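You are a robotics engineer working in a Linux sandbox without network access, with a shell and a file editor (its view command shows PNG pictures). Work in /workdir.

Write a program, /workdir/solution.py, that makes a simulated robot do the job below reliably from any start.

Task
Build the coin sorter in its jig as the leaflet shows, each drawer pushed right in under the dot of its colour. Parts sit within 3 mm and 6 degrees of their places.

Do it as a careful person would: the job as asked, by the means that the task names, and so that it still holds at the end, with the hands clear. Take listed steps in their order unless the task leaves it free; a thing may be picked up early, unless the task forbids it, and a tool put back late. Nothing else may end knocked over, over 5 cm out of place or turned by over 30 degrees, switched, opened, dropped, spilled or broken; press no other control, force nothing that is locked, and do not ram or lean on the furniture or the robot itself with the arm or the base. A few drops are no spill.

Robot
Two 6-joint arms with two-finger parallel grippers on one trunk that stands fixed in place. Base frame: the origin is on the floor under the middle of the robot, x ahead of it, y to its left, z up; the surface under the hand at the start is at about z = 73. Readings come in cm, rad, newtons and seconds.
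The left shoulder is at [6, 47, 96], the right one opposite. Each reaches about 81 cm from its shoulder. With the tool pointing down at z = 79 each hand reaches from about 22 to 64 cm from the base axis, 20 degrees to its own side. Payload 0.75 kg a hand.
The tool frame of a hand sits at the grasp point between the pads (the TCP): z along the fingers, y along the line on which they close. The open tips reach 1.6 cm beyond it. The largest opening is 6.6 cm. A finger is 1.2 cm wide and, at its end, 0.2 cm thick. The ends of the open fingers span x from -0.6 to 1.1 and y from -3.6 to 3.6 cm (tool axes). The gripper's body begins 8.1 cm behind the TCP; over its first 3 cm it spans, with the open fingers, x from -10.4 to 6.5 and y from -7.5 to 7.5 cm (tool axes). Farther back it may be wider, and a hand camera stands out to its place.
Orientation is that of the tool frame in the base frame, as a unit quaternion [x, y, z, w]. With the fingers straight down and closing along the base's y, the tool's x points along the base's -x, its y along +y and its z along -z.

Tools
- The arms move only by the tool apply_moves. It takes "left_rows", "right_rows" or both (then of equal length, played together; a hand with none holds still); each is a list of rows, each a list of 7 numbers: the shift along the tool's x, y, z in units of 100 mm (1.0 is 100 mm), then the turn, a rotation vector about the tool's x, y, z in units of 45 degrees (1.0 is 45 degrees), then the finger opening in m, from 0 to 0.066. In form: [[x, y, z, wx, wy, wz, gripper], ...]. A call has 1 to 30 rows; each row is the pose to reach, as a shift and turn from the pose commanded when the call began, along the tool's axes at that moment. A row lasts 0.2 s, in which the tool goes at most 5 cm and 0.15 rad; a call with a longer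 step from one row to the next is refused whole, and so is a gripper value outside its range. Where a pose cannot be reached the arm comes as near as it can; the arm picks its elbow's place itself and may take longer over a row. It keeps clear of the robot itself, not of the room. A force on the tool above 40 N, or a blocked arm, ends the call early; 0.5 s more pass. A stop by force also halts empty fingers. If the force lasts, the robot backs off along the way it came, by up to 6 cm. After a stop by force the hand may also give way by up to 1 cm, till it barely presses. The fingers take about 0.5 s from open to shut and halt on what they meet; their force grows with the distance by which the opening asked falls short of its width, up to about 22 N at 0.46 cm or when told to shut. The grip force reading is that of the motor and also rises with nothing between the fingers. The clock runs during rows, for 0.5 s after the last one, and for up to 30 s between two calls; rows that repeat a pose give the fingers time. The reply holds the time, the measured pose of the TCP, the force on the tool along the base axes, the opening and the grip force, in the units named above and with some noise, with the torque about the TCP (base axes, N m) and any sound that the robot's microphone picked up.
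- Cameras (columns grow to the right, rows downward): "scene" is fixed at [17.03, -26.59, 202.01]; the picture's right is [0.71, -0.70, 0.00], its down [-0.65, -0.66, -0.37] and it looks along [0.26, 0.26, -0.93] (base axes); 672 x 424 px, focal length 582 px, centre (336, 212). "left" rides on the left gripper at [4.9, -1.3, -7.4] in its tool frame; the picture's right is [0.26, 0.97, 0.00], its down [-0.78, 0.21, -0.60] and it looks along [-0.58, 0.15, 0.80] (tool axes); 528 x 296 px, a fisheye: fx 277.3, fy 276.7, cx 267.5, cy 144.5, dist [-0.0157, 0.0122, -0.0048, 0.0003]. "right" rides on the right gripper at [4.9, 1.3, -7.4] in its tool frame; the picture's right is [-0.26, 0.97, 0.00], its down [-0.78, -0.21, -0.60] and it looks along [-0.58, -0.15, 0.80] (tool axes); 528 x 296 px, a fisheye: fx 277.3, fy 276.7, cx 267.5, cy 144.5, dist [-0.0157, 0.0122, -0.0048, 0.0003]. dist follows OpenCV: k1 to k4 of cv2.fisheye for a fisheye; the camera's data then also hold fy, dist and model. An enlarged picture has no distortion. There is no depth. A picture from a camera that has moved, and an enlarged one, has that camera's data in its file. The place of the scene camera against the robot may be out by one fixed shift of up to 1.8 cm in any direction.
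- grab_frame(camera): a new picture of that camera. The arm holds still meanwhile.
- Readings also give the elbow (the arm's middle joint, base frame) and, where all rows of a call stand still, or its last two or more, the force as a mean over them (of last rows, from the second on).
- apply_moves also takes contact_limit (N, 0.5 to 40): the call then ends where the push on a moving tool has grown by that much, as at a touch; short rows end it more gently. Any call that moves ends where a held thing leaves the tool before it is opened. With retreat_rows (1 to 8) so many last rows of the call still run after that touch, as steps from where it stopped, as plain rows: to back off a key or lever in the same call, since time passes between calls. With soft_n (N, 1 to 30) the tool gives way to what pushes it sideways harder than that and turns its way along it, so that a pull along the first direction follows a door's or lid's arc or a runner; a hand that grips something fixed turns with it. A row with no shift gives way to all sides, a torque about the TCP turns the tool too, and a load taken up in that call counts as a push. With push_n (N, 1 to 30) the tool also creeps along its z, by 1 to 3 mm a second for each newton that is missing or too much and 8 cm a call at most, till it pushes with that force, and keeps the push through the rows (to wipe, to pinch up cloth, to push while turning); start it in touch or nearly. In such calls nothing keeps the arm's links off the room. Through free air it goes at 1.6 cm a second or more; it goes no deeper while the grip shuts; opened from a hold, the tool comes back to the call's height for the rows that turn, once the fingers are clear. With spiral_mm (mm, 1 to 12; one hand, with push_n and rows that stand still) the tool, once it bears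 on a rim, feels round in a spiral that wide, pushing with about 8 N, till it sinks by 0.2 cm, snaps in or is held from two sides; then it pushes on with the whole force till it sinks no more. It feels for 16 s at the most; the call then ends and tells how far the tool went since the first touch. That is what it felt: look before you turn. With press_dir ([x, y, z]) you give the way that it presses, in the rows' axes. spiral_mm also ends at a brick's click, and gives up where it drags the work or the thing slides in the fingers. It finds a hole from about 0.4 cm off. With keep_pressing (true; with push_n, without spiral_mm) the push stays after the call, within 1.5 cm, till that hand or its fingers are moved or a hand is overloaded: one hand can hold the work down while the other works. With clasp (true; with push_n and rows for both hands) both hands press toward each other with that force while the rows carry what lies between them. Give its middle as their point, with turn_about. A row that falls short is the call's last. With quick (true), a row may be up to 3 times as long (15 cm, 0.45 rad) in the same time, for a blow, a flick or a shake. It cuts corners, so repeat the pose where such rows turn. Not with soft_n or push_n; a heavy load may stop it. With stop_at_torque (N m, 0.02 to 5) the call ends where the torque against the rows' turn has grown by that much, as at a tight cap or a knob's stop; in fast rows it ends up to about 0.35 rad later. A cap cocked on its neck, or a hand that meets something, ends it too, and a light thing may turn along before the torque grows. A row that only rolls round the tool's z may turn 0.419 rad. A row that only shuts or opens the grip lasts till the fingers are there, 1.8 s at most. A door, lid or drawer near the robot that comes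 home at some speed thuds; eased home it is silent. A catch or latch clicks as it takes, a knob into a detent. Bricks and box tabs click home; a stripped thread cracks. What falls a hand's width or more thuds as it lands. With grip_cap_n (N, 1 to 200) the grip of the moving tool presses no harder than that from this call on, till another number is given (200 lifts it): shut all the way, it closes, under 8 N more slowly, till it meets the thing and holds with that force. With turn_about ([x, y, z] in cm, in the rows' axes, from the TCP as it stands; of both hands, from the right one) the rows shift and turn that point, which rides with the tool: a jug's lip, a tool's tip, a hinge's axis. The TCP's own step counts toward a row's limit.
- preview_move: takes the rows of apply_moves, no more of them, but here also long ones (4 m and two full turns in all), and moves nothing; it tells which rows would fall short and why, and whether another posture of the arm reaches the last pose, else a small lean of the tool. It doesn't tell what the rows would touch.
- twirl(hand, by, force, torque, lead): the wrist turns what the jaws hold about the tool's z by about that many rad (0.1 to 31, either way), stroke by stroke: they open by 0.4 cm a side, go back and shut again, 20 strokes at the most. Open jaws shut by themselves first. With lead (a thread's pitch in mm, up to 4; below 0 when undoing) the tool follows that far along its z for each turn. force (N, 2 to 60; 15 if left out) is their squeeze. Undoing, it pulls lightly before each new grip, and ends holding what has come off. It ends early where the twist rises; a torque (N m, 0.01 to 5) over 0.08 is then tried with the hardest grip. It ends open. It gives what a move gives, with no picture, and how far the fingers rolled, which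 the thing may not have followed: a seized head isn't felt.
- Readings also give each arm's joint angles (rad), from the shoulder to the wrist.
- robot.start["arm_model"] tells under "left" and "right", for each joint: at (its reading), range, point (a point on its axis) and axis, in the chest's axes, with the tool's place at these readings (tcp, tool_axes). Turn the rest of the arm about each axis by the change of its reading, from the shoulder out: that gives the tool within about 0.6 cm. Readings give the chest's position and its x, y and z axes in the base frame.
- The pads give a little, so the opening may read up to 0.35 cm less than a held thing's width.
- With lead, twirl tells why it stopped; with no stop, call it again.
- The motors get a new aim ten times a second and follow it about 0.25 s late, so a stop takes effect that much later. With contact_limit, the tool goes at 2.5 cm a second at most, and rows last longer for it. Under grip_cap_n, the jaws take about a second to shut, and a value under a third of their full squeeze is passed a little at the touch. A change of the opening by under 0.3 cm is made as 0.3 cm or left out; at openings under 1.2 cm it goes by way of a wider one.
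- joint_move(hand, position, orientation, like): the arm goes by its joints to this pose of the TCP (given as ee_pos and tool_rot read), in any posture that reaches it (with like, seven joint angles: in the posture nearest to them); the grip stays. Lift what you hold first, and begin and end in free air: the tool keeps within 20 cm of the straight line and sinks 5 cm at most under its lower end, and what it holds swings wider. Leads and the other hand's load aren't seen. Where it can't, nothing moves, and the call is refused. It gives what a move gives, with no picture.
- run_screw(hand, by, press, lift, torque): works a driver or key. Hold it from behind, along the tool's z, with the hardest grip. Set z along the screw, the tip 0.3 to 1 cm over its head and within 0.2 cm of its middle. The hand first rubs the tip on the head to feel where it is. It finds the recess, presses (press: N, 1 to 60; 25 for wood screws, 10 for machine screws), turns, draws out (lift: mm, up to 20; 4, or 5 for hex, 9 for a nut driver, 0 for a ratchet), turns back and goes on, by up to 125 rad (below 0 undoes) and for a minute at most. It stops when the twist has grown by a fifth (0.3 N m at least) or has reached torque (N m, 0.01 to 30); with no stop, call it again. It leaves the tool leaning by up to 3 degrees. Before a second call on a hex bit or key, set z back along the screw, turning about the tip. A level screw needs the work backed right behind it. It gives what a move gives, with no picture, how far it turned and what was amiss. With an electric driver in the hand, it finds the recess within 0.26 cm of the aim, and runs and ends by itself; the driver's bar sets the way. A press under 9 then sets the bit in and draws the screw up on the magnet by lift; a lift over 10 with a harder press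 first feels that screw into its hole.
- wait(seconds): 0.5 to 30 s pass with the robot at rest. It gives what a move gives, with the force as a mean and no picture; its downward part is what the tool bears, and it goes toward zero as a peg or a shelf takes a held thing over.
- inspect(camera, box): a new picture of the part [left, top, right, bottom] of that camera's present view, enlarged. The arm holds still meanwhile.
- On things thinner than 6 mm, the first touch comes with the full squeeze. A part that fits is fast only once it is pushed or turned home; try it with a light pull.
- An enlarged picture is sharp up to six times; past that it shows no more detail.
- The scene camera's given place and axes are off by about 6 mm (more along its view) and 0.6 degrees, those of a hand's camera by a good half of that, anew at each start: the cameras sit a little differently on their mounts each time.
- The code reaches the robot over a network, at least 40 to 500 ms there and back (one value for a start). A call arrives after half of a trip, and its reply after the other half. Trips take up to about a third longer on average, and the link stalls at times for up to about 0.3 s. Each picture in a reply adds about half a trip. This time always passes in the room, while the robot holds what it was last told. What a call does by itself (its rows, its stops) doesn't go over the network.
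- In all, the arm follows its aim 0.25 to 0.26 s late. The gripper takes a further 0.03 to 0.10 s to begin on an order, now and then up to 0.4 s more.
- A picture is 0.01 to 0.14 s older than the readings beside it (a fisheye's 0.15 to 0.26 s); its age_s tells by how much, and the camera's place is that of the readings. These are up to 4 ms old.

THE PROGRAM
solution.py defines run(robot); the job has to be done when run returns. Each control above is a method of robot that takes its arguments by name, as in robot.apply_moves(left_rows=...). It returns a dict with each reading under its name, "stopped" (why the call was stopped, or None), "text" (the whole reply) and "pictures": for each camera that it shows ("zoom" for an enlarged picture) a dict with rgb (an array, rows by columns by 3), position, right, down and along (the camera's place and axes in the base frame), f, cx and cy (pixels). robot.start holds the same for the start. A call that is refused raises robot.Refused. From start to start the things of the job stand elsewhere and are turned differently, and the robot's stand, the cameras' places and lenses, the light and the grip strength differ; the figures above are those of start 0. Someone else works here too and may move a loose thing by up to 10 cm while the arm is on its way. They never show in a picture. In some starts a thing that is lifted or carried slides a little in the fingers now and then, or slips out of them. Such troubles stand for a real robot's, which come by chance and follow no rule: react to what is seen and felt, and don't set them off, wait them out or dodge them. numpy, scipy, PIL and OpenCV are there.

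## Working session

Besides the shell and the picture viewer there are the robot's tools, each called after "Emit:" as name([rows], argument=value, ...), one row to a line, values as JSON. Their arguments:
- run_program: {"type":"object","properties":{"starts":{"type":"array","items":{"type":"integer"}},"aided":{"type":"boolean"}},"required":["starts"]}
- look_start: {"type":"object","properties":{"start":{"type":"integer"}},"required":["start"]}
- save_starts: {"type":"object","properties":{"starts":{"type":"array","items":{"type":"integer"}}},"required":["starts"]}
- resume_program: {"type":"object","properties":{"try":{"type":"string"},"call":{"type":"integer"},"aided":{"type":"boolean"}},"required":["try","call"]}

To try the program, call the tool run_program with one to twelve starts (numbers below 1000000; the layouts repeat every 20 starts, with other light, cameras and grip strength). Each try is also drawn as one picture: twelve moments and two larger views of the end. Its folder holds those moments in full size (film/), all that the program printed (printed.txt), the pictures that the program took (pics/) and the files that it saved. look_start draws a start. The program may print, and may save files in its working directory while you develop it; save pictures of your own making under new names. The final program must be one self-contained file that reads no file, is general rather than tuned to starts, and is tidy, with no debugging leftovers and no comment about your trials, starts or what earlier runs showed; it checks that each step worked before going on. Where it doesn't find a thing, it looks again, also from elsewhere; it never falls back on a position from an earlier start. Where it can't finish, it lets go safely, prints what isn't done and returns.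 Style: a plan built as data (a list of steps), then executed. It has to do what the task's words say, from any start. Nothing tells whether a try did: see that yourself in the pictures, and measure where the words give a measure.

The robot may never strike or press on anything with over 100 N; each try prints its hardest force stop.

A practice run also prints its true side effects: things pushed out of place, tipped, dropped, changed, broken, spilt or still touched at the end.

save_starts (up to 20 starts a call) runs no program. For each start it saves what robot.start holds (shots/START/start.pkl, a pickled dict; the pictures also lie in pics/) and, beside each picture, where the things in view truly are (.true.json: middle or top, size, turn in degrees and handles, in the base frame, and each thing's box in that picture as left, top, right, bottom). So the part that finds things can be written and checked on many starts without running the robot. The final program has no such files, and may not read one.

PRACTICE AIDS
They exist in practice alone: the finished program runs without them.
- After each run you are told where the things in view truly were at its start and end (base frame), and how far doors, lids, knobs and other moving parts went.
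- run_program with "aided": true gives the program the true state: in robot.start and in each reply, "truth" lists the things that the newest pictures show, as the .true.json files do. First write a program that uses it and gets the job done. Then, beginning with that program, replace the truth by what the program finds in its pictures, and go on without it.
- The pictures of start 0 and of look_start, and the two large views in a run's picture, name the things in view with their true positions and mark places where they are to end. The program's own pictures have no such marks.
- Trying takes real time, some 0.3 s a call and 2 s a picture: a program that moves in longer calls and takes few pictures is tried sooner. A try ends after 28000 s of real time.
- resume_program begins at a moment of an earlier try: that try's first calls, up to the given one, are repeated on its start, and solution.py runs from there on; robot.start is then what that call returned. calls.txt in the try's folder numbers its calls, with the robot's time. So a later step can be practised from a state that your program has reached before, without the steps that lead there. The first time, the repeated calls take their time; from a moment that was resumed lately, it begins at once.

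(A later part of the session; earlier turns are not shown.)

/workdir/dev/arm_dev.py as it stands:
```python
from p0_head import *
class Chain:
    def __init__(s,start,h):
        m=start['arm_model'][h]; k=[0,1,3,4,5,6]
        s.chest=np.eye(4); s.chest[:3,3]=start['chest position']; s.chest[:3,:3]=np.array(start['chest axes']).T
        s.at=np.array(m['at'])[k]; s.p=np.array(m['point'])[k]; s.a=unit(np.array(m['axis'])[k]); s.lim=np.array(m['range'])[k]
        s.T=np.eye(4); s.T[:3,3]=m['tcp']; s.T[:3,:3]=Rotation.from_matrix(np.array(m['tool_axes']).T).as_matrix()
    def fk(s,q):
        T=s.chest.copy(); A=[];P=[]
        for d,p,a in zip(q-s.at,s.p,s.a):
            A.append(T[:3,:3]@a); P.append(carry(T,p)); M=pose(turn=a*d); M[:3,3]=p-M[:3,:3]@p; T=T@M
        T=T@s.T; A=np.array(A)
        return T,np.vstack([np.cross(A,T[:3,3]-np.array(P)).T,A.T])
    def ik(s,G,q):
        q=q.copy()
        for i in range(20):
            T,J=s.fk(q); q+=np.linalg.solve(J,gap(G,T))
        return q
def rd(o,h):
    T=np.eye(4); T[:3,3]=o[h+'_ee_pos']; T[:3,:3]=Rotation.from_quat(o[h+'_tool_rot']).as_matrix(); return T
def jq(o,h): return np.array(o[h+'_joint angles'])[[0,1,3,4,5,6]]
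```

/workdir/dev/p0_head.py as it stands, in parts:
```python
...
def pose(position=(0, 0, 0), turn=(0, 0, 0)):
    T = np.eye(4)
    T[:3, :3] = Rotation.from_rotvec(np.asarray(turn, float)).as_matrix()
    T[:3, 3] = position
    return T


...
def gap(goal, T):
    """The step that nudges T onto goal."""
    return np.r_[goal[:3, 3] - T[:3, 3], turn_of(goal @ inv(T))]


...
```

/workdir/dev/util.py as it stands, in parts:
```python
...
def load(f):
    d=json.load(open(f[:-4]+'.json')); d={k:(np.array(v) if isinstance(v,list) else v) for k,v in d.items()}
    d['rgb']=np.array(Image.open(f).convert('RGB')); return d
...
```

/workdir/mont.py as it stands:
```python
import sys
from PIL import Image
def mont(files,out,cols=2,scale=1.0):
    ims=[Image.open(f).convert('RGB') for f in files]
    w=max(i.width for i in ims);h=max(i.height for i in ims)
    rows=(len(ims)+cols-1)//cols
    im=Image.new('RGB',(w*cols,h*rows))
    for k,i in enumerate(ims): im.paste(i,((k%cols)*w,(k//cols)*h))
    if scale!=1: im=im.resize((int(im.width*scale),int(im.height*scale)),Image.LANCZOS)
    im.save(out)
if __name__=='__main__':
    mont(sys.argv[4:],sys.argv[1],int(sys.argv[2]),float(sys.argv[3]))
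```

View /workdir/start0/pics/000_scene.png

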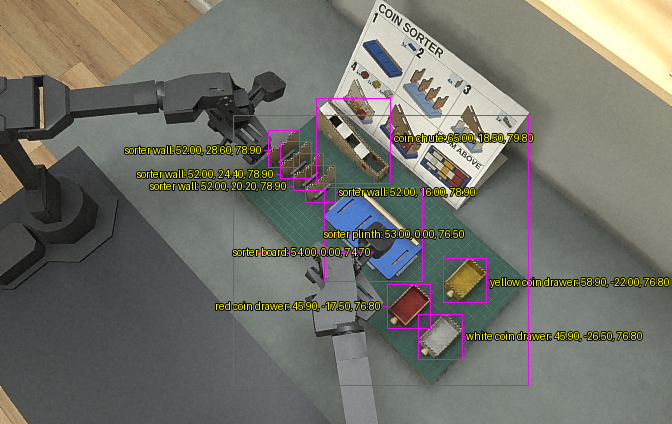

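```bash
cd /workdir; cat solution.py | tail -60; ls runs/005_start0 runs/005_start0/pics; python3 -c "
import pickle,numpy as np
np.set_printoptions(suppress=True,precision=3,linewidth=200)
s=pickle.load(open('shots/0/start.pkl','rb'))
for h in ('left','right'):
    for k,v in s['arm_model'][h].items(): print(h,k,np.array(v))
print(s.keys())
print(pickle.load(open('dev/G.pkl','rb')))
"
```

```text
        rows=[[*(d*k/n/10),*(w*k/n/(np.pi/4)),s.g[h]] for k in list(range(1,n+1))+[n]*hold]
        rows=[[float(x) for x in r] for r in rows]
        t=time.time()
        o=s.r.apply_moves(**{h+'_rows':rows},**kw)
        return s.up(o,('move',h,list(dp),list(dw),tag))
    def go(s,h,p,R,g=None,n=1,**kw):
        for i in range(n):
            q,Q=s.pose(h)
            o=s.step(h,np.array(p)-q,lg(R@Q.T),g,**kw)
        q,Q=s.pose(h)
        print('go',h,np.round(p,2),'err',np.round(q-p,2),np.round(np.degrees(lg(Q@R.T)),2),o['stopped'],o[h+'_wrist_force'])
        return o
    def grab(s,c,tag=''): return s.up(s.r.grab_frame(camera=c),('grab',c,tag))
    def zoom(s,c,box,tag=''): return s.up(s.r.inspect(camera=c,box=[int(x) for x in box]),('zoom',c,tag))
    def save(s):
        L=[]
        for t,o in s.log:
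            o=dict(o); o['pictures']={c:dict(p) for c,p in o.get('pictures',{}).items()}
            L.append((t,o))
        pickle.dump((dict(s.r.start),L),open('log.pkl','wb'))
CAM={'left':(np.array([4.9,-1.3,-7.4]),np.array([[.2576,.9663,0],[-.7769,.2068,-.5947],[-.5746,.1537,.8039]])),
     'right':(np.array([4.9,1.3,-7.4]),np.array([[-.2576,.9663,0],[-.7769,-.2068,-.5947],[-.5746,-.1537,.8039]]))}
def fish(h,p,R,P):
    t,A=CAM[h]; d=A@(R.T@(np.array(P)-p)-t); r=np.hypot(d[0],d[1]); th=np.arctan2(r,d[2])
    return 267.5+277.3*th*d[0]/r,144.5+277.3*th*d[1]/r,np.linalg.norm(d)
def lookat(b,h,P,rad,tag=''):
    u,v,d=fish(h,*b.pose(h),P); k=277*np.arctan(rad/d)
    v=min(max(v,6),290)
    kv=min(k,v,295-v)
    return b.zoom(h,[max(0,u-k),v-kv,min(527,u+k),v+kv],tag)
def szoom(b,p,r,tag=''):
    cam=b.r.start['pictures']['scene']
    d=np.array(p,float)-cam['position']; z=d@cam['along']
    u,v=cam['cx']+cam['f']*(d@cam['right'])/z, cam['cy']+cam['f']*(d@cam['down'])/z
    h=r*cam['f']/z
    return b.zoom('scene',[int(max(0,u-h)),int(max(0,v-h*0.63)),int(min(671,u+h)),int(min(423,v+h*0.63))],tag)
def run(robot):
    b=B(robot)
    b.go('right',[35,-30,100],DOWN)
    b.go('left',[40,45,92],DOWN,hold=2)
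    for g in (.066,.045,.025,.005):
        b.step('left',[0,0,0],g=g,hold=5)
        b.zoom('left',[100,20,430,200],tag=b.last['left_width'])
    b.step('left',[0,0,0],g=.04,hold=5)
    b.go('left',[45,10,98],ry(-50)@DOWN,hold=2)
    szoom(b,(42,10,100),14)
    b.go('right',[42,-8,100],rz(90)@ry(-45)@DOWN,hold=2)
    lookat(b,'right',(42,10,100),11)
    b.go('left',[45,10,98],rz(-90)@ry(-30)@DOWN,hold=2)
    lookat(b,'right',(45,12,102),11)
    lookat(b,'left',(42,-10,103),11)
    b.go('left',[45,10,98],ry(-50)@DOWN,hold=2)
    b.go('right',[35,-30,100],DOWN)
    b.go('left',[52,3,88],ry(-50)@DOWN,hold=2)
    rng=np.random.default_rng(0)
    for k in range(18):
        d=np.eye(3)[k%3]*(1 if (k//3)%2 else -1)*(.05 if k<6 else .1 if k<12 else .2)
        for i in range(12 if k<12 else 6):
            b.step('left',d,tag='fine')
    b.save()
runs/005_start0:
calls.txt
film
film.png
log.pkl
pics
printed.txt
solution.py

runs/005_start0/pics:
000_left.json
000_left.png
000_right.json
000_right.png
000_scene.json
000_scene.png
005_zoom.json
005_zoom.png
007_zoom.json
007_zoom.png
010_zoom.json
010_zoom.png
012_zoom.json
012_zoom.png
016_zoom.json
016_zoom.png
018_zoom.json
018_zoom.png
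021_zoom.json
021_zoom.png
022_zoom.json
022_zoom.png
left at [0.565 0.189 0.    1.517 0.001 1.45  0.563]
left range [[-3.054  3.054]
 [-1.815  1.222]
 [ 0.     0.   ]
 [ 0.035  3.107]
 [-3.054  3.054]
 [-1.833  2.199]
 [-3.054  3.054]]
left point [[ 6.   47.   -4.8 ]
 [ 6.   47.    0.  ]
 [ 6.   47.    0.  ]
 [15.7  40.85 28.35]
 [32.43 30.23 25.66]
 [40.8  24.92 24.32]
 [40.67 24.99 13.85]]
left axis [[ 0.     0.    -1.   ]
 [ 0.536  0.844  0.   ]
 [ 0.     0.     0.   ]
 [ 0.536  0.844  0.   ]
 [-0.837  0.531  0.134]
 [ 0.536  0.845 -0.001]
 [ 0.012 -0.006  1.   ]]
left slides [False False False False False False False]
left tcp [40.57 25.05  4.35]
left tool_axes [[-1.     0.001  0.011]
 [ 0.001  1.     0.006]
 [-0.011  0.006 -1.   ]]
right at [0.923 0.377 0.    1.251 0.001 1.525 0.921]
right range [[-3.054  3.054]
 [-1.815  1.222]
 [ 0.     0.   ]
 [ 0.035  3.107]
 [-3.054  3.054]
 [-1.833  2.199]
 [-3.054  3.054]]
right point [[  6.   -47.    -4.81]
 [  6.   -47.     0.  ]
 [  6.   -47.     0.  ]
 [ 16.01 -33.77  25.7 ]
 [ 28.06 -17.85  24.55]
 [ 34.09  -9.89  23.98]
 [ 34.01  -9.99  13.51]]
right axis [[ 0.     0.     1.   ]
 [-0.797  0.604  0.   ]
 [ 0.     0.     0.   ]
 [-0.797  0.604  0.   ]
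 [ 0.603  0.796 -0.057]
 [-0.797  0.604  0.001]
 [-0.007 -0.009 -1.   ]]
right slides [False False False False False False False]
right tcp [ 33.95 -10.07   4.01]
right tool_axes [[-1.    -0.001  0.006]
 [-0.001  1.    -0.009]
 [-0.006 -0.009 -1.   ]]
dict_keys(['stopped', 'text', 'time', 'left_ee_pos', 'left_tool_rot', 'left_wrist_force', 'left_moment', 'left_width', 'left_gripper_force', 'left_joint angles', 'left_elbow', 'right_ee_pos', 'right_tool_rot', 'right_wrist_force', 'right_moment', 'right_width', 'right_gripper_force', 'right_joint angles', 'right_elbow', 'chest position', 'chest axes', 'pictures', 'arm_model'])
{'px': np.float64(5.49073025935657), 'py': np.float64(10.497771644943562), 'pr': np.float64(0.6055991457048943), 'pz0': np.float64(0.6738076593819373), 'pz': np.float64(1.7731787631219493), 'sx': np.float64(2.5290427753797444), 'sy': np.float64(0.2789448823352458), 'sp': np.float64(5.798668622298171), 'sc': np.float64(-0.001840478304620495), 'rx0': np.float64(4.366030220536445), 'rx1': np.float64(5.080515118393521), 'ry': np.float64(9.480276043447876), 'rz': np.float64(2.9995785279803444), 'jx0': np.float64(5.555244830445966), 'jx1': np.float64(6.123247086790121), 'jy': np.float64(6.291598389993129), 'jz': np.float64(1.0282939296564395), 'ky0': np.float64(10.572481750869349), 'ky1': np.float64(11.15635799192413), 'kx': np.float64(3.268036061917073), 'wt': np.float64(0.2501676401166934), 'wx': np.float64(4.29187273759597), 'ws': np.float64(1.099653144106807), 'wh': np.float64(7.89114124584268), 'wn': np.float64(2.0469384002072655), 'wf': np.float64(6.500009161074331), 'wc': np.float64(2.2456311539958604), 'wcz': np.float64(7.494642774403163), 'tab': 2.5, 'tabc': 2.2, 'tabz': 0.35, 'ry0': np.float64(0.284969159690096), 'ry1': np.float64(0.855560497924695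), 'rxx': np.float64(2.4889857131963375), 'rzz': np.float64(1.3870707242079836), 'cx': np.float64(1.9970213705003754), 'ct': np.float64(0.49708994906288845), 'cy': np.float64(10.302088697509737), 'ch': np.float64(9.54558521233354), 'cl': np.float64(3.802847387177007), 'ck': np.float64(-4.085269372187034), 'nw': np.float64(0.2891596415675536), 'nd': np.float64(0.09985540769990803), 'nc': np.float64(0.4727939795646319), 'ncz': np.float64(0.404926544846716), 'dz': np.float64(2.1700028238673212), 'd0': np.float64(0.6147401760154874), 'd1': np.float64(0.7102456727951363), 'd2': np.float64(0.8263905582181099), 'ez': np.float64(1.3828146763625666), 'ey': np.float64(9.785254435804674), 'r0': np.float64(10.300000000040207), 'r1': np.float64(7.187298135150949), 'r2': np.float64(4.581276454847641), 'r3': np.float64(1.542315811239699), 'r4': np.float64(-1.3128438309895634), 'r5': np.float64(-4.1598026483980295), 'rd': np.float64(0.8551611674754792), 'dx': np.float64(4.000743255344024), 'dy': np.float64(2.5534296253190205), 'dh': np.float64(3.5925939356737517), 'dt': np.float64(0.30690260233514555), 'df': np.float64(0.3189272207970395), 'kz': np.float64(1.9987323122138207), 'k0': np.float64(0.5041230187596696), 'k1': np.float64(0.7133440966725147), 'k2': np.float64(0.5652580293366667), 'kl': np.float64(1.3055541490548677), 'km': np.float64(0.9554130997999961), 'fz': np.float64(1.4794878256748332), 'fx0': np.float64(-0.099583955070145), 'fx1': np.float64(0.8985348204357468), 'ft': np.float64(0.1719782524002587), 'az': -4.0, 'ax0': np.float64(-2.1401203985333264), 'ax1': np.float64(1.9155654546737264), 'ay0': np.float64(0.5516723710833212), 'ay1': np.float64(2.6022453201242643), 'bx': np.float64(1.91908221509904), 'bz': np.float64(-5.109964527685612), 'br': np.float64(0.8461913195458061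), 'by0': np.float64(0.7775278021664503), 'by1': np.float64(2.596729482023741), 'z0': np.float64(0.007346427064367295), 'plx': np.float64(-0.9847799348819979), 'ply': np.float64(0.0301584322666199), 'wlx': np.float64(-1.9760199178332158), 'wly': np.float64(16.030856949835723), 'chx': np.float64(11.024408518737717), 'chy': np.float64(18.53942092284469), 'drx': np.float64(-7.480186064472552), 'dry': np.float64(0.032964525207710885), 'my': np.float64(0.04728214990512722), 'mrx': np.float64(-0.14529338662328853), 'mrz': np.float64(0.1249944247045344)}
```

```bash
cd /workdir/dev; cat > t9.py <<'E'
from arm_dev import *
import pickle
np.set_printoptions(suppress=True,precision=3,linewidth=220)
for f in ('../runs/004_start0/log.pkl','../runs/005_start0/log.pkl'):
    st,L=pickle.load(open(f,'rb'))
    ch={h:Chain(st,h) for h in ('left','right')}
    C={h:rd(st,h) for h in ch}; last={h:rd(st,h) for h in ch}
    n=0
    for t,o in L:
        if t[0]!='move': continue
        h=t[1]; R=last[h][:3,:3]
        C[h]=C[h]@pose(R.T@np.array(t[2]),R.T@np.array(t[3]))
        T=rd(o,h); q=jq(o,h); last[h]=T
        e=gap(T,ch[h].fk(q)[0])
        qa=ch[h].ik(T,q); qc=ch[h].ik(C[h],q)
        if t[4]!='fine' or n%3==0: print(h[0],t[4],T[:3,3],'fkerr',e[:3].round(2),'q',(qa*1000).round(1),'slack',((qc-qa)*1000).round(1), o[h+'_wrist_force'])
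        n+=1
        if n>150: break
E
python3 t9.py | cut -c1-230 | head -120
```

```text
r  [ 35.  -29.9  99.6] fkerr [-0.01  0.   -0.02] q [ 530.7  -37.4 1832.3    3.8 1368.6  531.5] slack [ -0.6 -18.1   7.1  -3.3 -10.3  -1.9] [6.9, 3.8, 1.8]
l  [43.9  20.33 92.17] fkerr [ 0.   -0.02 -0.01] q [ 614.8  422.3 1446.7   -2.9 1275.6  616.5] slack [ 3.2  8.2 -6.7  2.2 -5.5  2.5] [-6.3, 4.8, 0.2]
l  [56.06 19.56 91.94] fkerr [-0.01 -0.05 -0.01] q [ 501.4  885.5  635.2    1.  1614.5  498.3] slack [-3.1  3.6 -3.4  1.9  3.3 -1. ] [-13.5, 7.7, -2.8]
l  [56.57 17.55 91.82] fkerr [-0.02 -0.03 -0.14] q [ 527.7 1070.   279.8    0.1 1788.2  524.6] slack [   70.9 -6495.2 11436.9   -20.5 -4933.9    54.7] [1.6, -1.2, 0.6]
l  [56.41 24.02 89.82] fkerr [0.06 0.01 0.02] q [ 427.3  846.3  780.8    2.2 1562.8  428.1] slack [    76.7   6632.9 -13325.7      0.4   6653.3     79.7] [0.3, -0.4, -2.0]
l  [51.44  8.25 91.29] fkerr [ 0.01 -0.04  0.04] q [ 709.6 1105.7  227.3   -9.7 1754.6  706.5] slack [ -555670.4    61153.2   -45863.1 -1550551.6  -109306.4 -1325863.5] [-0.6, 0.6, 1.5]
l  [51.23  8.42 90.88] fkerr [-0.02 -0.03 -0.07] q [ 710.1 1114.9  222.2  -10.6 1769.1  756.7] slack [   107.1  18530.5 -37025.7     11.4  18547.4   1108.7] [-3.3, 3.5, 0.8]
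l  [51.21  8.43 90.76] fkerr [-0.04 -0.07 -0.01] q [ 711.7 1098.3  259.7  -15.2 1749.6  771.7] slack [   -40.9  12602.  -25332.8   3197.4   2558.1  -1219.4] [-3.2, 2.2, 0.9]
l  [51.79  9.93 89.39] fkerr [0.04 0.05 0.02] q [ 679.7 1127.7  246.9    3.  1775.4 -368.1] slack [   -1.2 -5981.8 11963.2    55.4 -5989.3  2005.5] [-3.2, 1.8, -1.3]
l  [40.38 29.77 99.62] fkerr [ 0.   -0.04  0.  ] q [ 464.7  103.2 1657.7    0.3 1381.5  457.5] slack [ 15524.8 -69539.2 -35524.7 180326.3 -47307.   14682.3] [6.7, -3.5, 0.8]
r  [47.54 -5.22 90.74] fkerr [-0.04 -0.01 -0.07] q [ 789.1 1090.5  275.5   -2.3 1767.6  788.2] slack [ 28966.8  -8637.8  31957.9  42548.7 -10924.3 -16502.9] [-2.0, -2.8, 0.9]
r  [51.38  2.56 86.59] fkerr [ 0.02 -0.05 -0.03] q [ 730.1 1193.8  290.6  353.  1300.4 -754.7] slack [  27981.  -155974.8  148121.9 -218936.8 -128170.1 -172064.9] [0.0, 1.0, 2.4]
r  [51.52  2.23 85.76] fkerr [ 0.04 -0.06 -0.13] q [ 724.8 1199.1  305.   354.4 1293.9 -766.4] slack [    1658.8   -27174.5    32104.9  2309337.4       25.1 -3148276.2] [2.7, 2.8, 0.8]
r  [ 51.83 -12.12  86.32] fkerr [-0.01  0.03 -0.08] q [  546.1   779.8  1062.5   333.4  1160.6 -1136.4] slack [  3466.7  10889.  -16309.2  23670.5  11876.8 -23412.4] [11.4, 6.8, -2.5]
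r  [ 44.23 -20.08  90.33] fkerr [-0.    0.02 -0.  ] q [ 613.7  445.8 1473.    -0.4 1211.8  617.5] slack [ -178.9 -5924.1 12125.4    13.5 -6284.   -430. ] [7.9, 6.1, -1.7]
r  [ 35.09 -20.31  84.48] fkerr [-0.04  0.01 -0.03] q [ 921.6  234.3 2127.4 -654.7  615.1 1434.1] slack [-400.4  406.6 -546.7  400.6 -187.5 -927.3] [5.2, 6.5, -3.9]
r  [ 45.83 -27.44  88.93] fkerr [-0.01 -0.04 -0.04] q [ 390.2  315.7 1749.1  182.6  939.2 -935.9] slack [    3011.1 -1032208.7  2084084.8    25163.5 -1026471.2  -210765.6] [-7.5, -2.0, 0.3]
r  [ 56.21 -22.3   87.75] fkerr [-0.01 -0.01 -0.06] q [ 456.   839.3  862.4    3.1 1445.9  449.2] slack [   -71.4  25044.1 -49785.1    -22.   24685.5   -363.2] [-11.9, -7.2, -1.1]
r  [ 35.22 -29.67  99.33] fkerr [ 0.   -0.02 -0.05] q [ 535.6  -30.  1832.8   -0.2 1353.8  541.2] slack [-243.3  660.  -842.3   26.   111.8 -474. ] [7.7, 3.7, 0.5]
r  [ 35.04 -29.89  99.66] fkerr [-0.03 -0.02 -0.08] q [ 530.4  -36.6 1829.3    3.8 1370.8  531.2] slack [ -0.3 -18.9  10.1  -3.3 -12.5  -1.6] [7.0, 3.8, 1.8]
l  [39.97 44.81 91.79] fkerr [-0.03 -0.03 -0.04] q [  61.9   58.3 1993.3    5.3 1102.6   58.3] slack [ -3.4 -10.3   6.   -5.4  -9.5   1.1] [6.2, -0.9, 0.8]
l  [39.95 44.82 91.77] fkerr [-0.02 -0.03 -0.04] q [  61.6   58.  1994.4    5.4 1101.8   60. ] slack [ -3.1 -10.    4.9  -5.4  -8.6  -0.6] [5.3, -0.3, 0.8]
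l  [39.93 44.81 91.77] fkerr [0.03 0.03 0.01] q [  60.8   57.4 1995.2    7.6 1101.5   58.2] slack [-2.3 -9.4  4.1 -7.7 -8.3  1.2] [4.4, -1.1, -0.1]
l  [39.92 44.79 91.75] fkerr [ 0.   -0.04 -0.07] q [  60.2   57.4 1996.     9.8 1100.6   56.6] slack [-1.7 -9.4  3.3 -9.9 -7.4  2.8] [4.8, -0.4, -1.2]
l  [39.91 44.77 91.75] fkerr [ 0.02 -0.02 -0.02] q [  59.6   57.  1996.5   12.1 1100.4   55. ] slack [ -1.2  -9.    2.8 -12.1  -7.2   4.4] [4.1, -1.2, -0.5]
l  [39.9  44.77 91.76] fkerr [ 0.06  0.01 -0.01] q [  57.3   56.5 1996.9   16.5 1100.4   50.6] slack [  1.2  -8.4   2.4 -16.6  -7.2   8.8] [-0.1, -0.2, 0.5]
l  [44.76 10.41 97.91] fkerr [-0.05 -0.01 -0.12] q [ 1005.9   347.8  1623.8 -1002.    895.6  1545.7] slack [ -1.7  14.2 -19.8   6.4   6.   -6.2] [-3.3, 7.2, -0.2]
r  [ 41.73  -7.96 100.67] fkerr [-0.02  0.02 -0.02] q [  609.4   297.   1554.1   803.    933.9 -1342.3] slack [  4.1   5.8 -11.4 -22.5  -5.7  11.5] [-7.1, -4.0, -0.5]
l  [45.09  9.87 98.04] fkerr [ 0.    0.02 -0.06] q [  608.9   436.   1313.9   467.7  1119.2 -1110.4] slack [-2.5  8.4 -5.7  3.5  1.4 -2. ] [-8.9, 4.3, -2.0]
l  [45.06 10.2  97.94] fkerr [ 0.02  0.07 -0.07] q [ 996.3  354.7 1600.9 -965.5  891.1 1520.4] slack [  1.2  10.5 -11.1   1.3   3.2  -0.3] [-4.2, 5.9, -0.6]
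r  [ 35.33 -29.56  99.37] fkerr [-0.05  0.04 -0.01] q [ 532.6  -25.3 1825.8    7.  1356.5  518.7] slack [  8.4 -28.3   9.6 -25.4   0.2  30.2] [7.5, 4.9, 0.5]
l  [51.96  3.03 87.89] fkerr [ 0.02 -0.02  0.02] q [ 962.   817.1 1144.7 -968.1  866.  1499.5] slack [ -0.   10.  -14.2   1.7   3.3  -0.9] [-6.5, 8.3, 1.0]
l fine [51.99  3.01 87.9 ] fkerr [ 0.04 -0.   -0.02] q [ 961.3  817.1 1144.4 -967.6  863.9 1499.4] slack [ 2.9  6.8 -7.7 -1.   5.5  4. ] [-6.2, 9.2, 1.3]
l fine [52.    2.98 87.91] fkerr [ 0.02  0.01 -0.09] q [ 961.7  818.6 1141.1 -966.5  866.  1499.6] slack [ 4.9  2.2  1.7 -4.3  3.4  8.6] [-1.5, 3.4, 1.4]
l fine [51.83  3.03 87.71] fkerr [-0.04 -0.02 -0.09] q [ 963.4  818.4 1146.4 -964.5  867.4 1503.6] slack [ 5.4 -0.7  2.6 -8.5  2.1  9.4] [2.8, -3.5, 1.0]
l fine [51.62  2.98 87.5 ] fkerr [ 0.   -0.03 -0.07] q [ 967.5  819.8 1151.1 -969.2  868.8 1512.4] slack [ 3.6 -5.3  3.9 -6.   0.8  5.3] [3.4, -4.5, 0.1]
l fine [51.58  2.95 87.49] fkerr [-0.03 -0.07  0.04] q [ 967.9  818.4 1154.2 -970.2  865.5 1513.3] slack [ 4.8  0.6 -8.  -2.1  7.7  0.8] [-2.8, 6.5, 0.6]
l fine [51.57  2.77 87.74] fkerr [-0.03 -0.01 -0.03] q [ 970.1  818.6 1146.2 -968.2  869.6 1509.4] slack [ 4.2  5.1 -9.  -1.1  7.2  1.1] [-5.5, 8.5, 0.7]
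l fine [51.53  2.63 87.89] fkerr [-0.03 -0.02 -0.08] q [ 972.6  819.7 1139.7 -967.   874.5 1506.8] slack [  3.3   8.7 -11.6   0.5   6.1   0.1] [-5.3, 8.9, 1.2]
l fine [51.51  2.43 87.93] fkerr [-0.03 -0.07  0.1 ] q [ 974.6  823.8 1130.4 -963.4  877.2 1503.3] slack [  2.8   9.3 -11.4  -0.2   7.1  -0.1] [-5.9, 8.9, 1.4]
l fine [51.51  2.39 87.93] fkerr [0.03 0.02 0.02] q [ 975.2  825.5 1127.  -962.4  879.4 1503.8] slack [ 2.2  9.8 -7.  -3.4  3.   2.9] [-2.8, 5.6, 1.4]
l fine [51.51  2.37 87.83] fkerr [ 0.02  0.01 -0.05] q [ 975.6  828.3 1125.2 -963.2  880.1 1502.6] slack [ 1.8  9.4 -4.3 -4.8  0.4  7.6] [-4.0, 4.6, 1.3]
l fine [51.51  2.36 87.72] fkerr [ 0.03 -0.01 -0.04] q [ 975.9  830.8 1124.3 -964.3  880.3 1506.3] slack [ 1.5  9.2 -2.5 -5.8 -1.5  7.2] [-2.3, 2.6, 1.3]
l fine [51.51  2.38 87.54] fkerr [ 0.01  0.02 -0.02] q [ 975.7  833.  1126.6 -967.4  877.6 1510.9] slack [ 1.7  9.4 -4.  -5.  -0.6  6. ] [-1.4, 2.1, 1.6]
l fine [51.48  2.36 87.41] fkerr [-0.   -0.02  0.04] q [ 976.3  835.  1127.4 -969.3  876.5 1514.4] slack [ -1.2  10.5 -11.   -0.8   0.4  -2.2] [-4.0, 6.7, 0.9]
l fine [51.51  2.33 87.4 ] fkerr [-0.    0.03 -0.04] q [ 975.8  835.6 1126.6 -969.   874.4 1514.6] slack [ -3.   13.2 -16.5   1.1   2.5  -7.2] [-3.2, 4.4, 2.2]
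l fine [51.66  2.32 87.29] fkerr [ 0.01 -0.01 -0.02] q [ 973.8  841.4 1119.2 -967.9  874.7 1508.9] slack [ -3.3  10.6 -15.4   2.3   2.2  -6.5] [-6.2, 7.4, 0.5]
l fine [51.85  2.31 87.23] fkerr [-0.03 -0.09 -0.06] q [ 971.2  847.3 1109.8 -965.4  875.7 1500.8] slack [ -3.    7.9 -12.4   2.1   1.2  -3.3] [-7.2, 8.2, 1.8]
l fine [51.96  2.38 87.25] fkerr [ 0.    0.01 -0.1 ] q [ 968.8  847.2 1109.4 -964.9  874.2 1498.5] slack [-2.1  3.3 -2.6 -1.5 -1.1  2.8] [-3.1, 4.5, 2.2]
l fine [51.98  2.41 87.19] fkerr [ 0.06 -0.01  0.04] q [ 968.2  848.8 1107.3 -962.4  875.9 1495.5] slack [-3.1 -3.1  8.6 -7.  -6.5  9.6] [0.4, -3.4, 1.2]
l fine [51.92  2.71 86.82] fkerr [0.04 0.01 0.04] q [ 966.2  847.6 1120.7 -965.3  873.2 1501.2] slack [-2.7 -6.5  4.3 -7.1 -7.6  7.7] [2.1, -6.1, -0.2]
l fine [51.93  2.82 86.61] fkerr [ 0.01  0.02 -0.1 ] q [ 965.3  848.9 1125.8 -969.8  870.7 1506.6] slack [ -3.4 -12.3   8.3  -5.6  -8.7   5.9] [3.6, -5.2, 0.2]
l fine [51.92  2.9  86.53] fkerr [-0.08 -0.03 -0.14] q [ 963.9  847.  1130.8 -968.4  867.2 1505. ] slack [ -2.  -13.    2.6  -4.8  -3.5   4.1] [2.4, -3.3, -0.9]
l fine [51.93  2.92 86.53] fkerr [-0.04 -0.05 -0.06] q [ 963.9  847.8 1129.4 -968.1  869.4 1503.6] slack [ -2.  -16.1   3.3  -2.9  -3.9   2.2] [1.6, -2.2, -0.6]
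l fine [51.93  2.94 86.54] fkerr [-0.04 -0.03 -0.05] q [ 963.6  846.5 1131.6 -968.7  867.8 1502.4] slack [ -1.6 -17.3   0.4  -0.2  -0.5   0. ] [1.1, -1.8, -0.7]
l fine [51.92  2.96 86.54] fkerr [-0.01 -0.01 -0.01] q [ 963.4  846.3 1130.9 -965.8  869.2 1497.2] slack [ -1.4 -19.5   0.4  -0.9  -0.2   1.8] [2.2, -3.8, -1.5]
l fine [51.87  3.04 86.42] fkerr [ 0.01 -0.03 -0.01] q [ 963.3  845.3 1136.8 -968.2  867.3 1503.6] slack [  3.2 -24.8   6.9  -3.    1.9   5.1] [5.7, -7.1, -2.6]
l fine [51.42  3.07 86.02] fkerr [-0.03  0.   -0.08] q [ 968.8  843.5 1150.5 -966.3  867.9 1510. ] slack [  2.3 -29.2   5.3  -9.3   1.3   8.4] [6.6, -9.6, -2.7]
l fine [51.15  3.1  85.81] fkerr [-0.05 -0.05 -0.06] q [ 973.2  842.3 1160.7 -972.8  869.  1519.3] slack [  2.5 -34.1   7.1  -7.1   0.5   8.6] [6.2, -9.3, -3.0]
l fine [50.85  3.09 85.81] fkerr [-0.03 -0.08 -0.11] q [ 978.   837.6 1168.8 -973.   872.5 1523.9] slack [  2.4 -35.4  10.8 -11.1  -2.7  13.4] [4.5, -6.5, -3.4]
l fine [50.74  3.02 85.96] fkerr [ 0.   -0.02 -0.03] q [ 980.8  835.  1169.5 -974.1  875.6 1525.3] slack [  2.8 -23.8  -7.4  -4.2   1.4   4.8] [-1.8, 2.3, -2.2]
l fine [50.79  2.64 86.59] fkerr [-0.01 -0.04 -0.02] q [ 984.4  833.5 1153.8 -972.5  882.2 1522.7] slack [  2.2 -13.2  -9.6   0.1   2.2   0. ] [-2.8, 5.2, -1.1]
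l fine [50.81  2.3  87.07] fkerr [ 0.02  0.04 -0.05] q [ 987.9  834.2 1137.8 -968.9  889.4 1519.1] slack [  1.8  -4.6 -11.8   2.3   2.3  -3.8] [-3.8, 7.9, -0.6]
l fine [50.85  1.89 87.67] fkerr [ 0.   -0.07  0.  ] q [ 991.1  834.4 1118.2 -961.4  896.2 1509.2] slack [  1.7   4.7 -10.8   0.6   3.   -1.3] [-4.1, 9.1, 0.9]
l fine [50.84  1.89 87.49] fkerr [-0.04 -0.02 -0.07] q [ 991.6  838.1 1117.5 -963.5  896.7 1511.9] slack [ 1.2  5.6 -8.3 -1.4 -1.2  2.6] [-5.0, 7.7, 1.1]
l fine [50.84  1.83 87.41] fkerr [-0.04 -0.08 -0.  ] q [ 992.4  841.8 1113.2 -963.2  898.5 1513.6] slack [ 0.4  6.7 -2.4 -5.9 -6.5  7.6] [-2.5, 5.6, 2.1]
l fine [50.88  1.79 87.32] fkerr [-0.05 -0.06 -0.03] q [ 992.   843.4 1114.2 -967.   893.8 1521. ] slack [ 0.8  9.7 -1.9 -6.3 -5.4  6.9] [-1.5, 1.6, 1.5]
l fine [50.88  1.76 87.07] fkerr [ 0.    0.01 -0.14] q [ 992.6  848.2 1114.9 -973.   890.9 1533.1] slack [ 0.2  9.8 -1.1 -4.5 -6.   1.4] [0.4, -1.2, 2.5]
l fine [50.89  1.75 86.63] fkerr [0.04 0.02 0.02] q [ 992.6  858.2 1109.1 -971.5  892.6 1524.3] slack [-4.4  6.  -7.7 -1.8 -7.8  0.7] [-6.3, 8.4, 0.4]
l fine [51.2   1.73 86.7 ] fkerr [-0.    0.02 -0.07] q [ 987.7  861.9 1100.4 -970.   887.9 1518.6] slack [ -4.1   8.8 -11.6   1.1  -3.2  -3.3] [-3.4, 5.5, 1.0]
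l fine [51.45  1.75 86.65] fkerr [-0.01  0.01 -0.1 ] q [ 984.   868.5 1089.2 -966.9  889.6 1510.5] slack [ -5.    8.6 -13.2   2.5  -4.7  -5. ] [-6.9, 9.2, 1.4]
l fine [51.72  1.76 86.56] fkerr [-0.02 -0.06 -0.07] q [ 979.8  875.5 1078.7 -964.4  888.3 1504. ] slack [ -5.3   8.3 -15.8   4.6  -3.2  -8.4] [-7.2, 7.7, 1.8]
l fine [51.8   1.87 86.43] fkerr [-0.05 -0.01 -0.1 ] q [ 976.5  874.1 1085.2 -965.   880.5 1504.5] slack [-5.2 -0.  -3.  -1.  -3.2 -1. ] [1.6, -4.8, 1.2]
l fine [51.77  2.15 85.93] fkerr [-0.02 -0.01 -0.14] q [ 974.6  876.9 1095.4 -968.5  878.3 1508.5] slack [ -6.3 -12.3   5.6  -3.7  -8.6   2.9] [3.1, -6.3, 0.6]
l fine [51.76  2.47 85.55] fkerr [-0.04 -0.06 -0.06] q [ 971.1  875.3 1109.4 -970.3  872.5 1513.6] slack [ -6.  -20.1  10.   -8.2 -10.3   5.6] [1.8, -4.9, -1.2]
l fine [51.75  2.93 84.88] fkerr [ 0.04  0.04 -0.08] q [ 966.4  875.9 1129.3 -976.8  863.3 1520.6] slack [ -4.4 -29.9   8.2  -8.   -8.5   6.3] [5.2, -8.5, -1.7]
l fine [51.76  2.97 84.9 ] fkerr [-0.02 -0.03 -0.02] q [ 965.8  874.1 1132.7 -978.9  861.2 1520.8] slack [ -3.8 -33.2   4.   -1.6  -3.1  -0.5] [1.9, -2.4, -3.1]
l fine [51.73  3.   84.93] fkerr [-0.02  0.02 -0.06] q [ 965.1  871.1 1136.1 -975.7  858.9 1514.7] slack [ -3.1 -35.3  -0.3  -0.5   2.6  -1. ] [2.0, -3.6, -3.3]
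```

```bash
cd /workdir; python3 mont.py pics/a.png 4 0.6 runs/005_start0/pics/0{05,10,16,18,21,22}_zoom.png; ls runs/005_start0/film; cat runs/005_start0/calls.txt | head -8
```

```text
00_0s.png
01_20s.png
02_36s.png
03_53s.png
04_65s.png
05_81s.png
06_93s.png
07_110s.png
08_123s.png
09_145s.png
10_161s.png
11_187s.png
1 2.2 s apply_moves
2 5.1 s apply_moves
3 6.9 s apply_moves
4 7.0 s inspect
5 9.1 s apply_moves
6 9.2 s inspect
7 11.3 s apply_moves
8 11.4 s inspect
```

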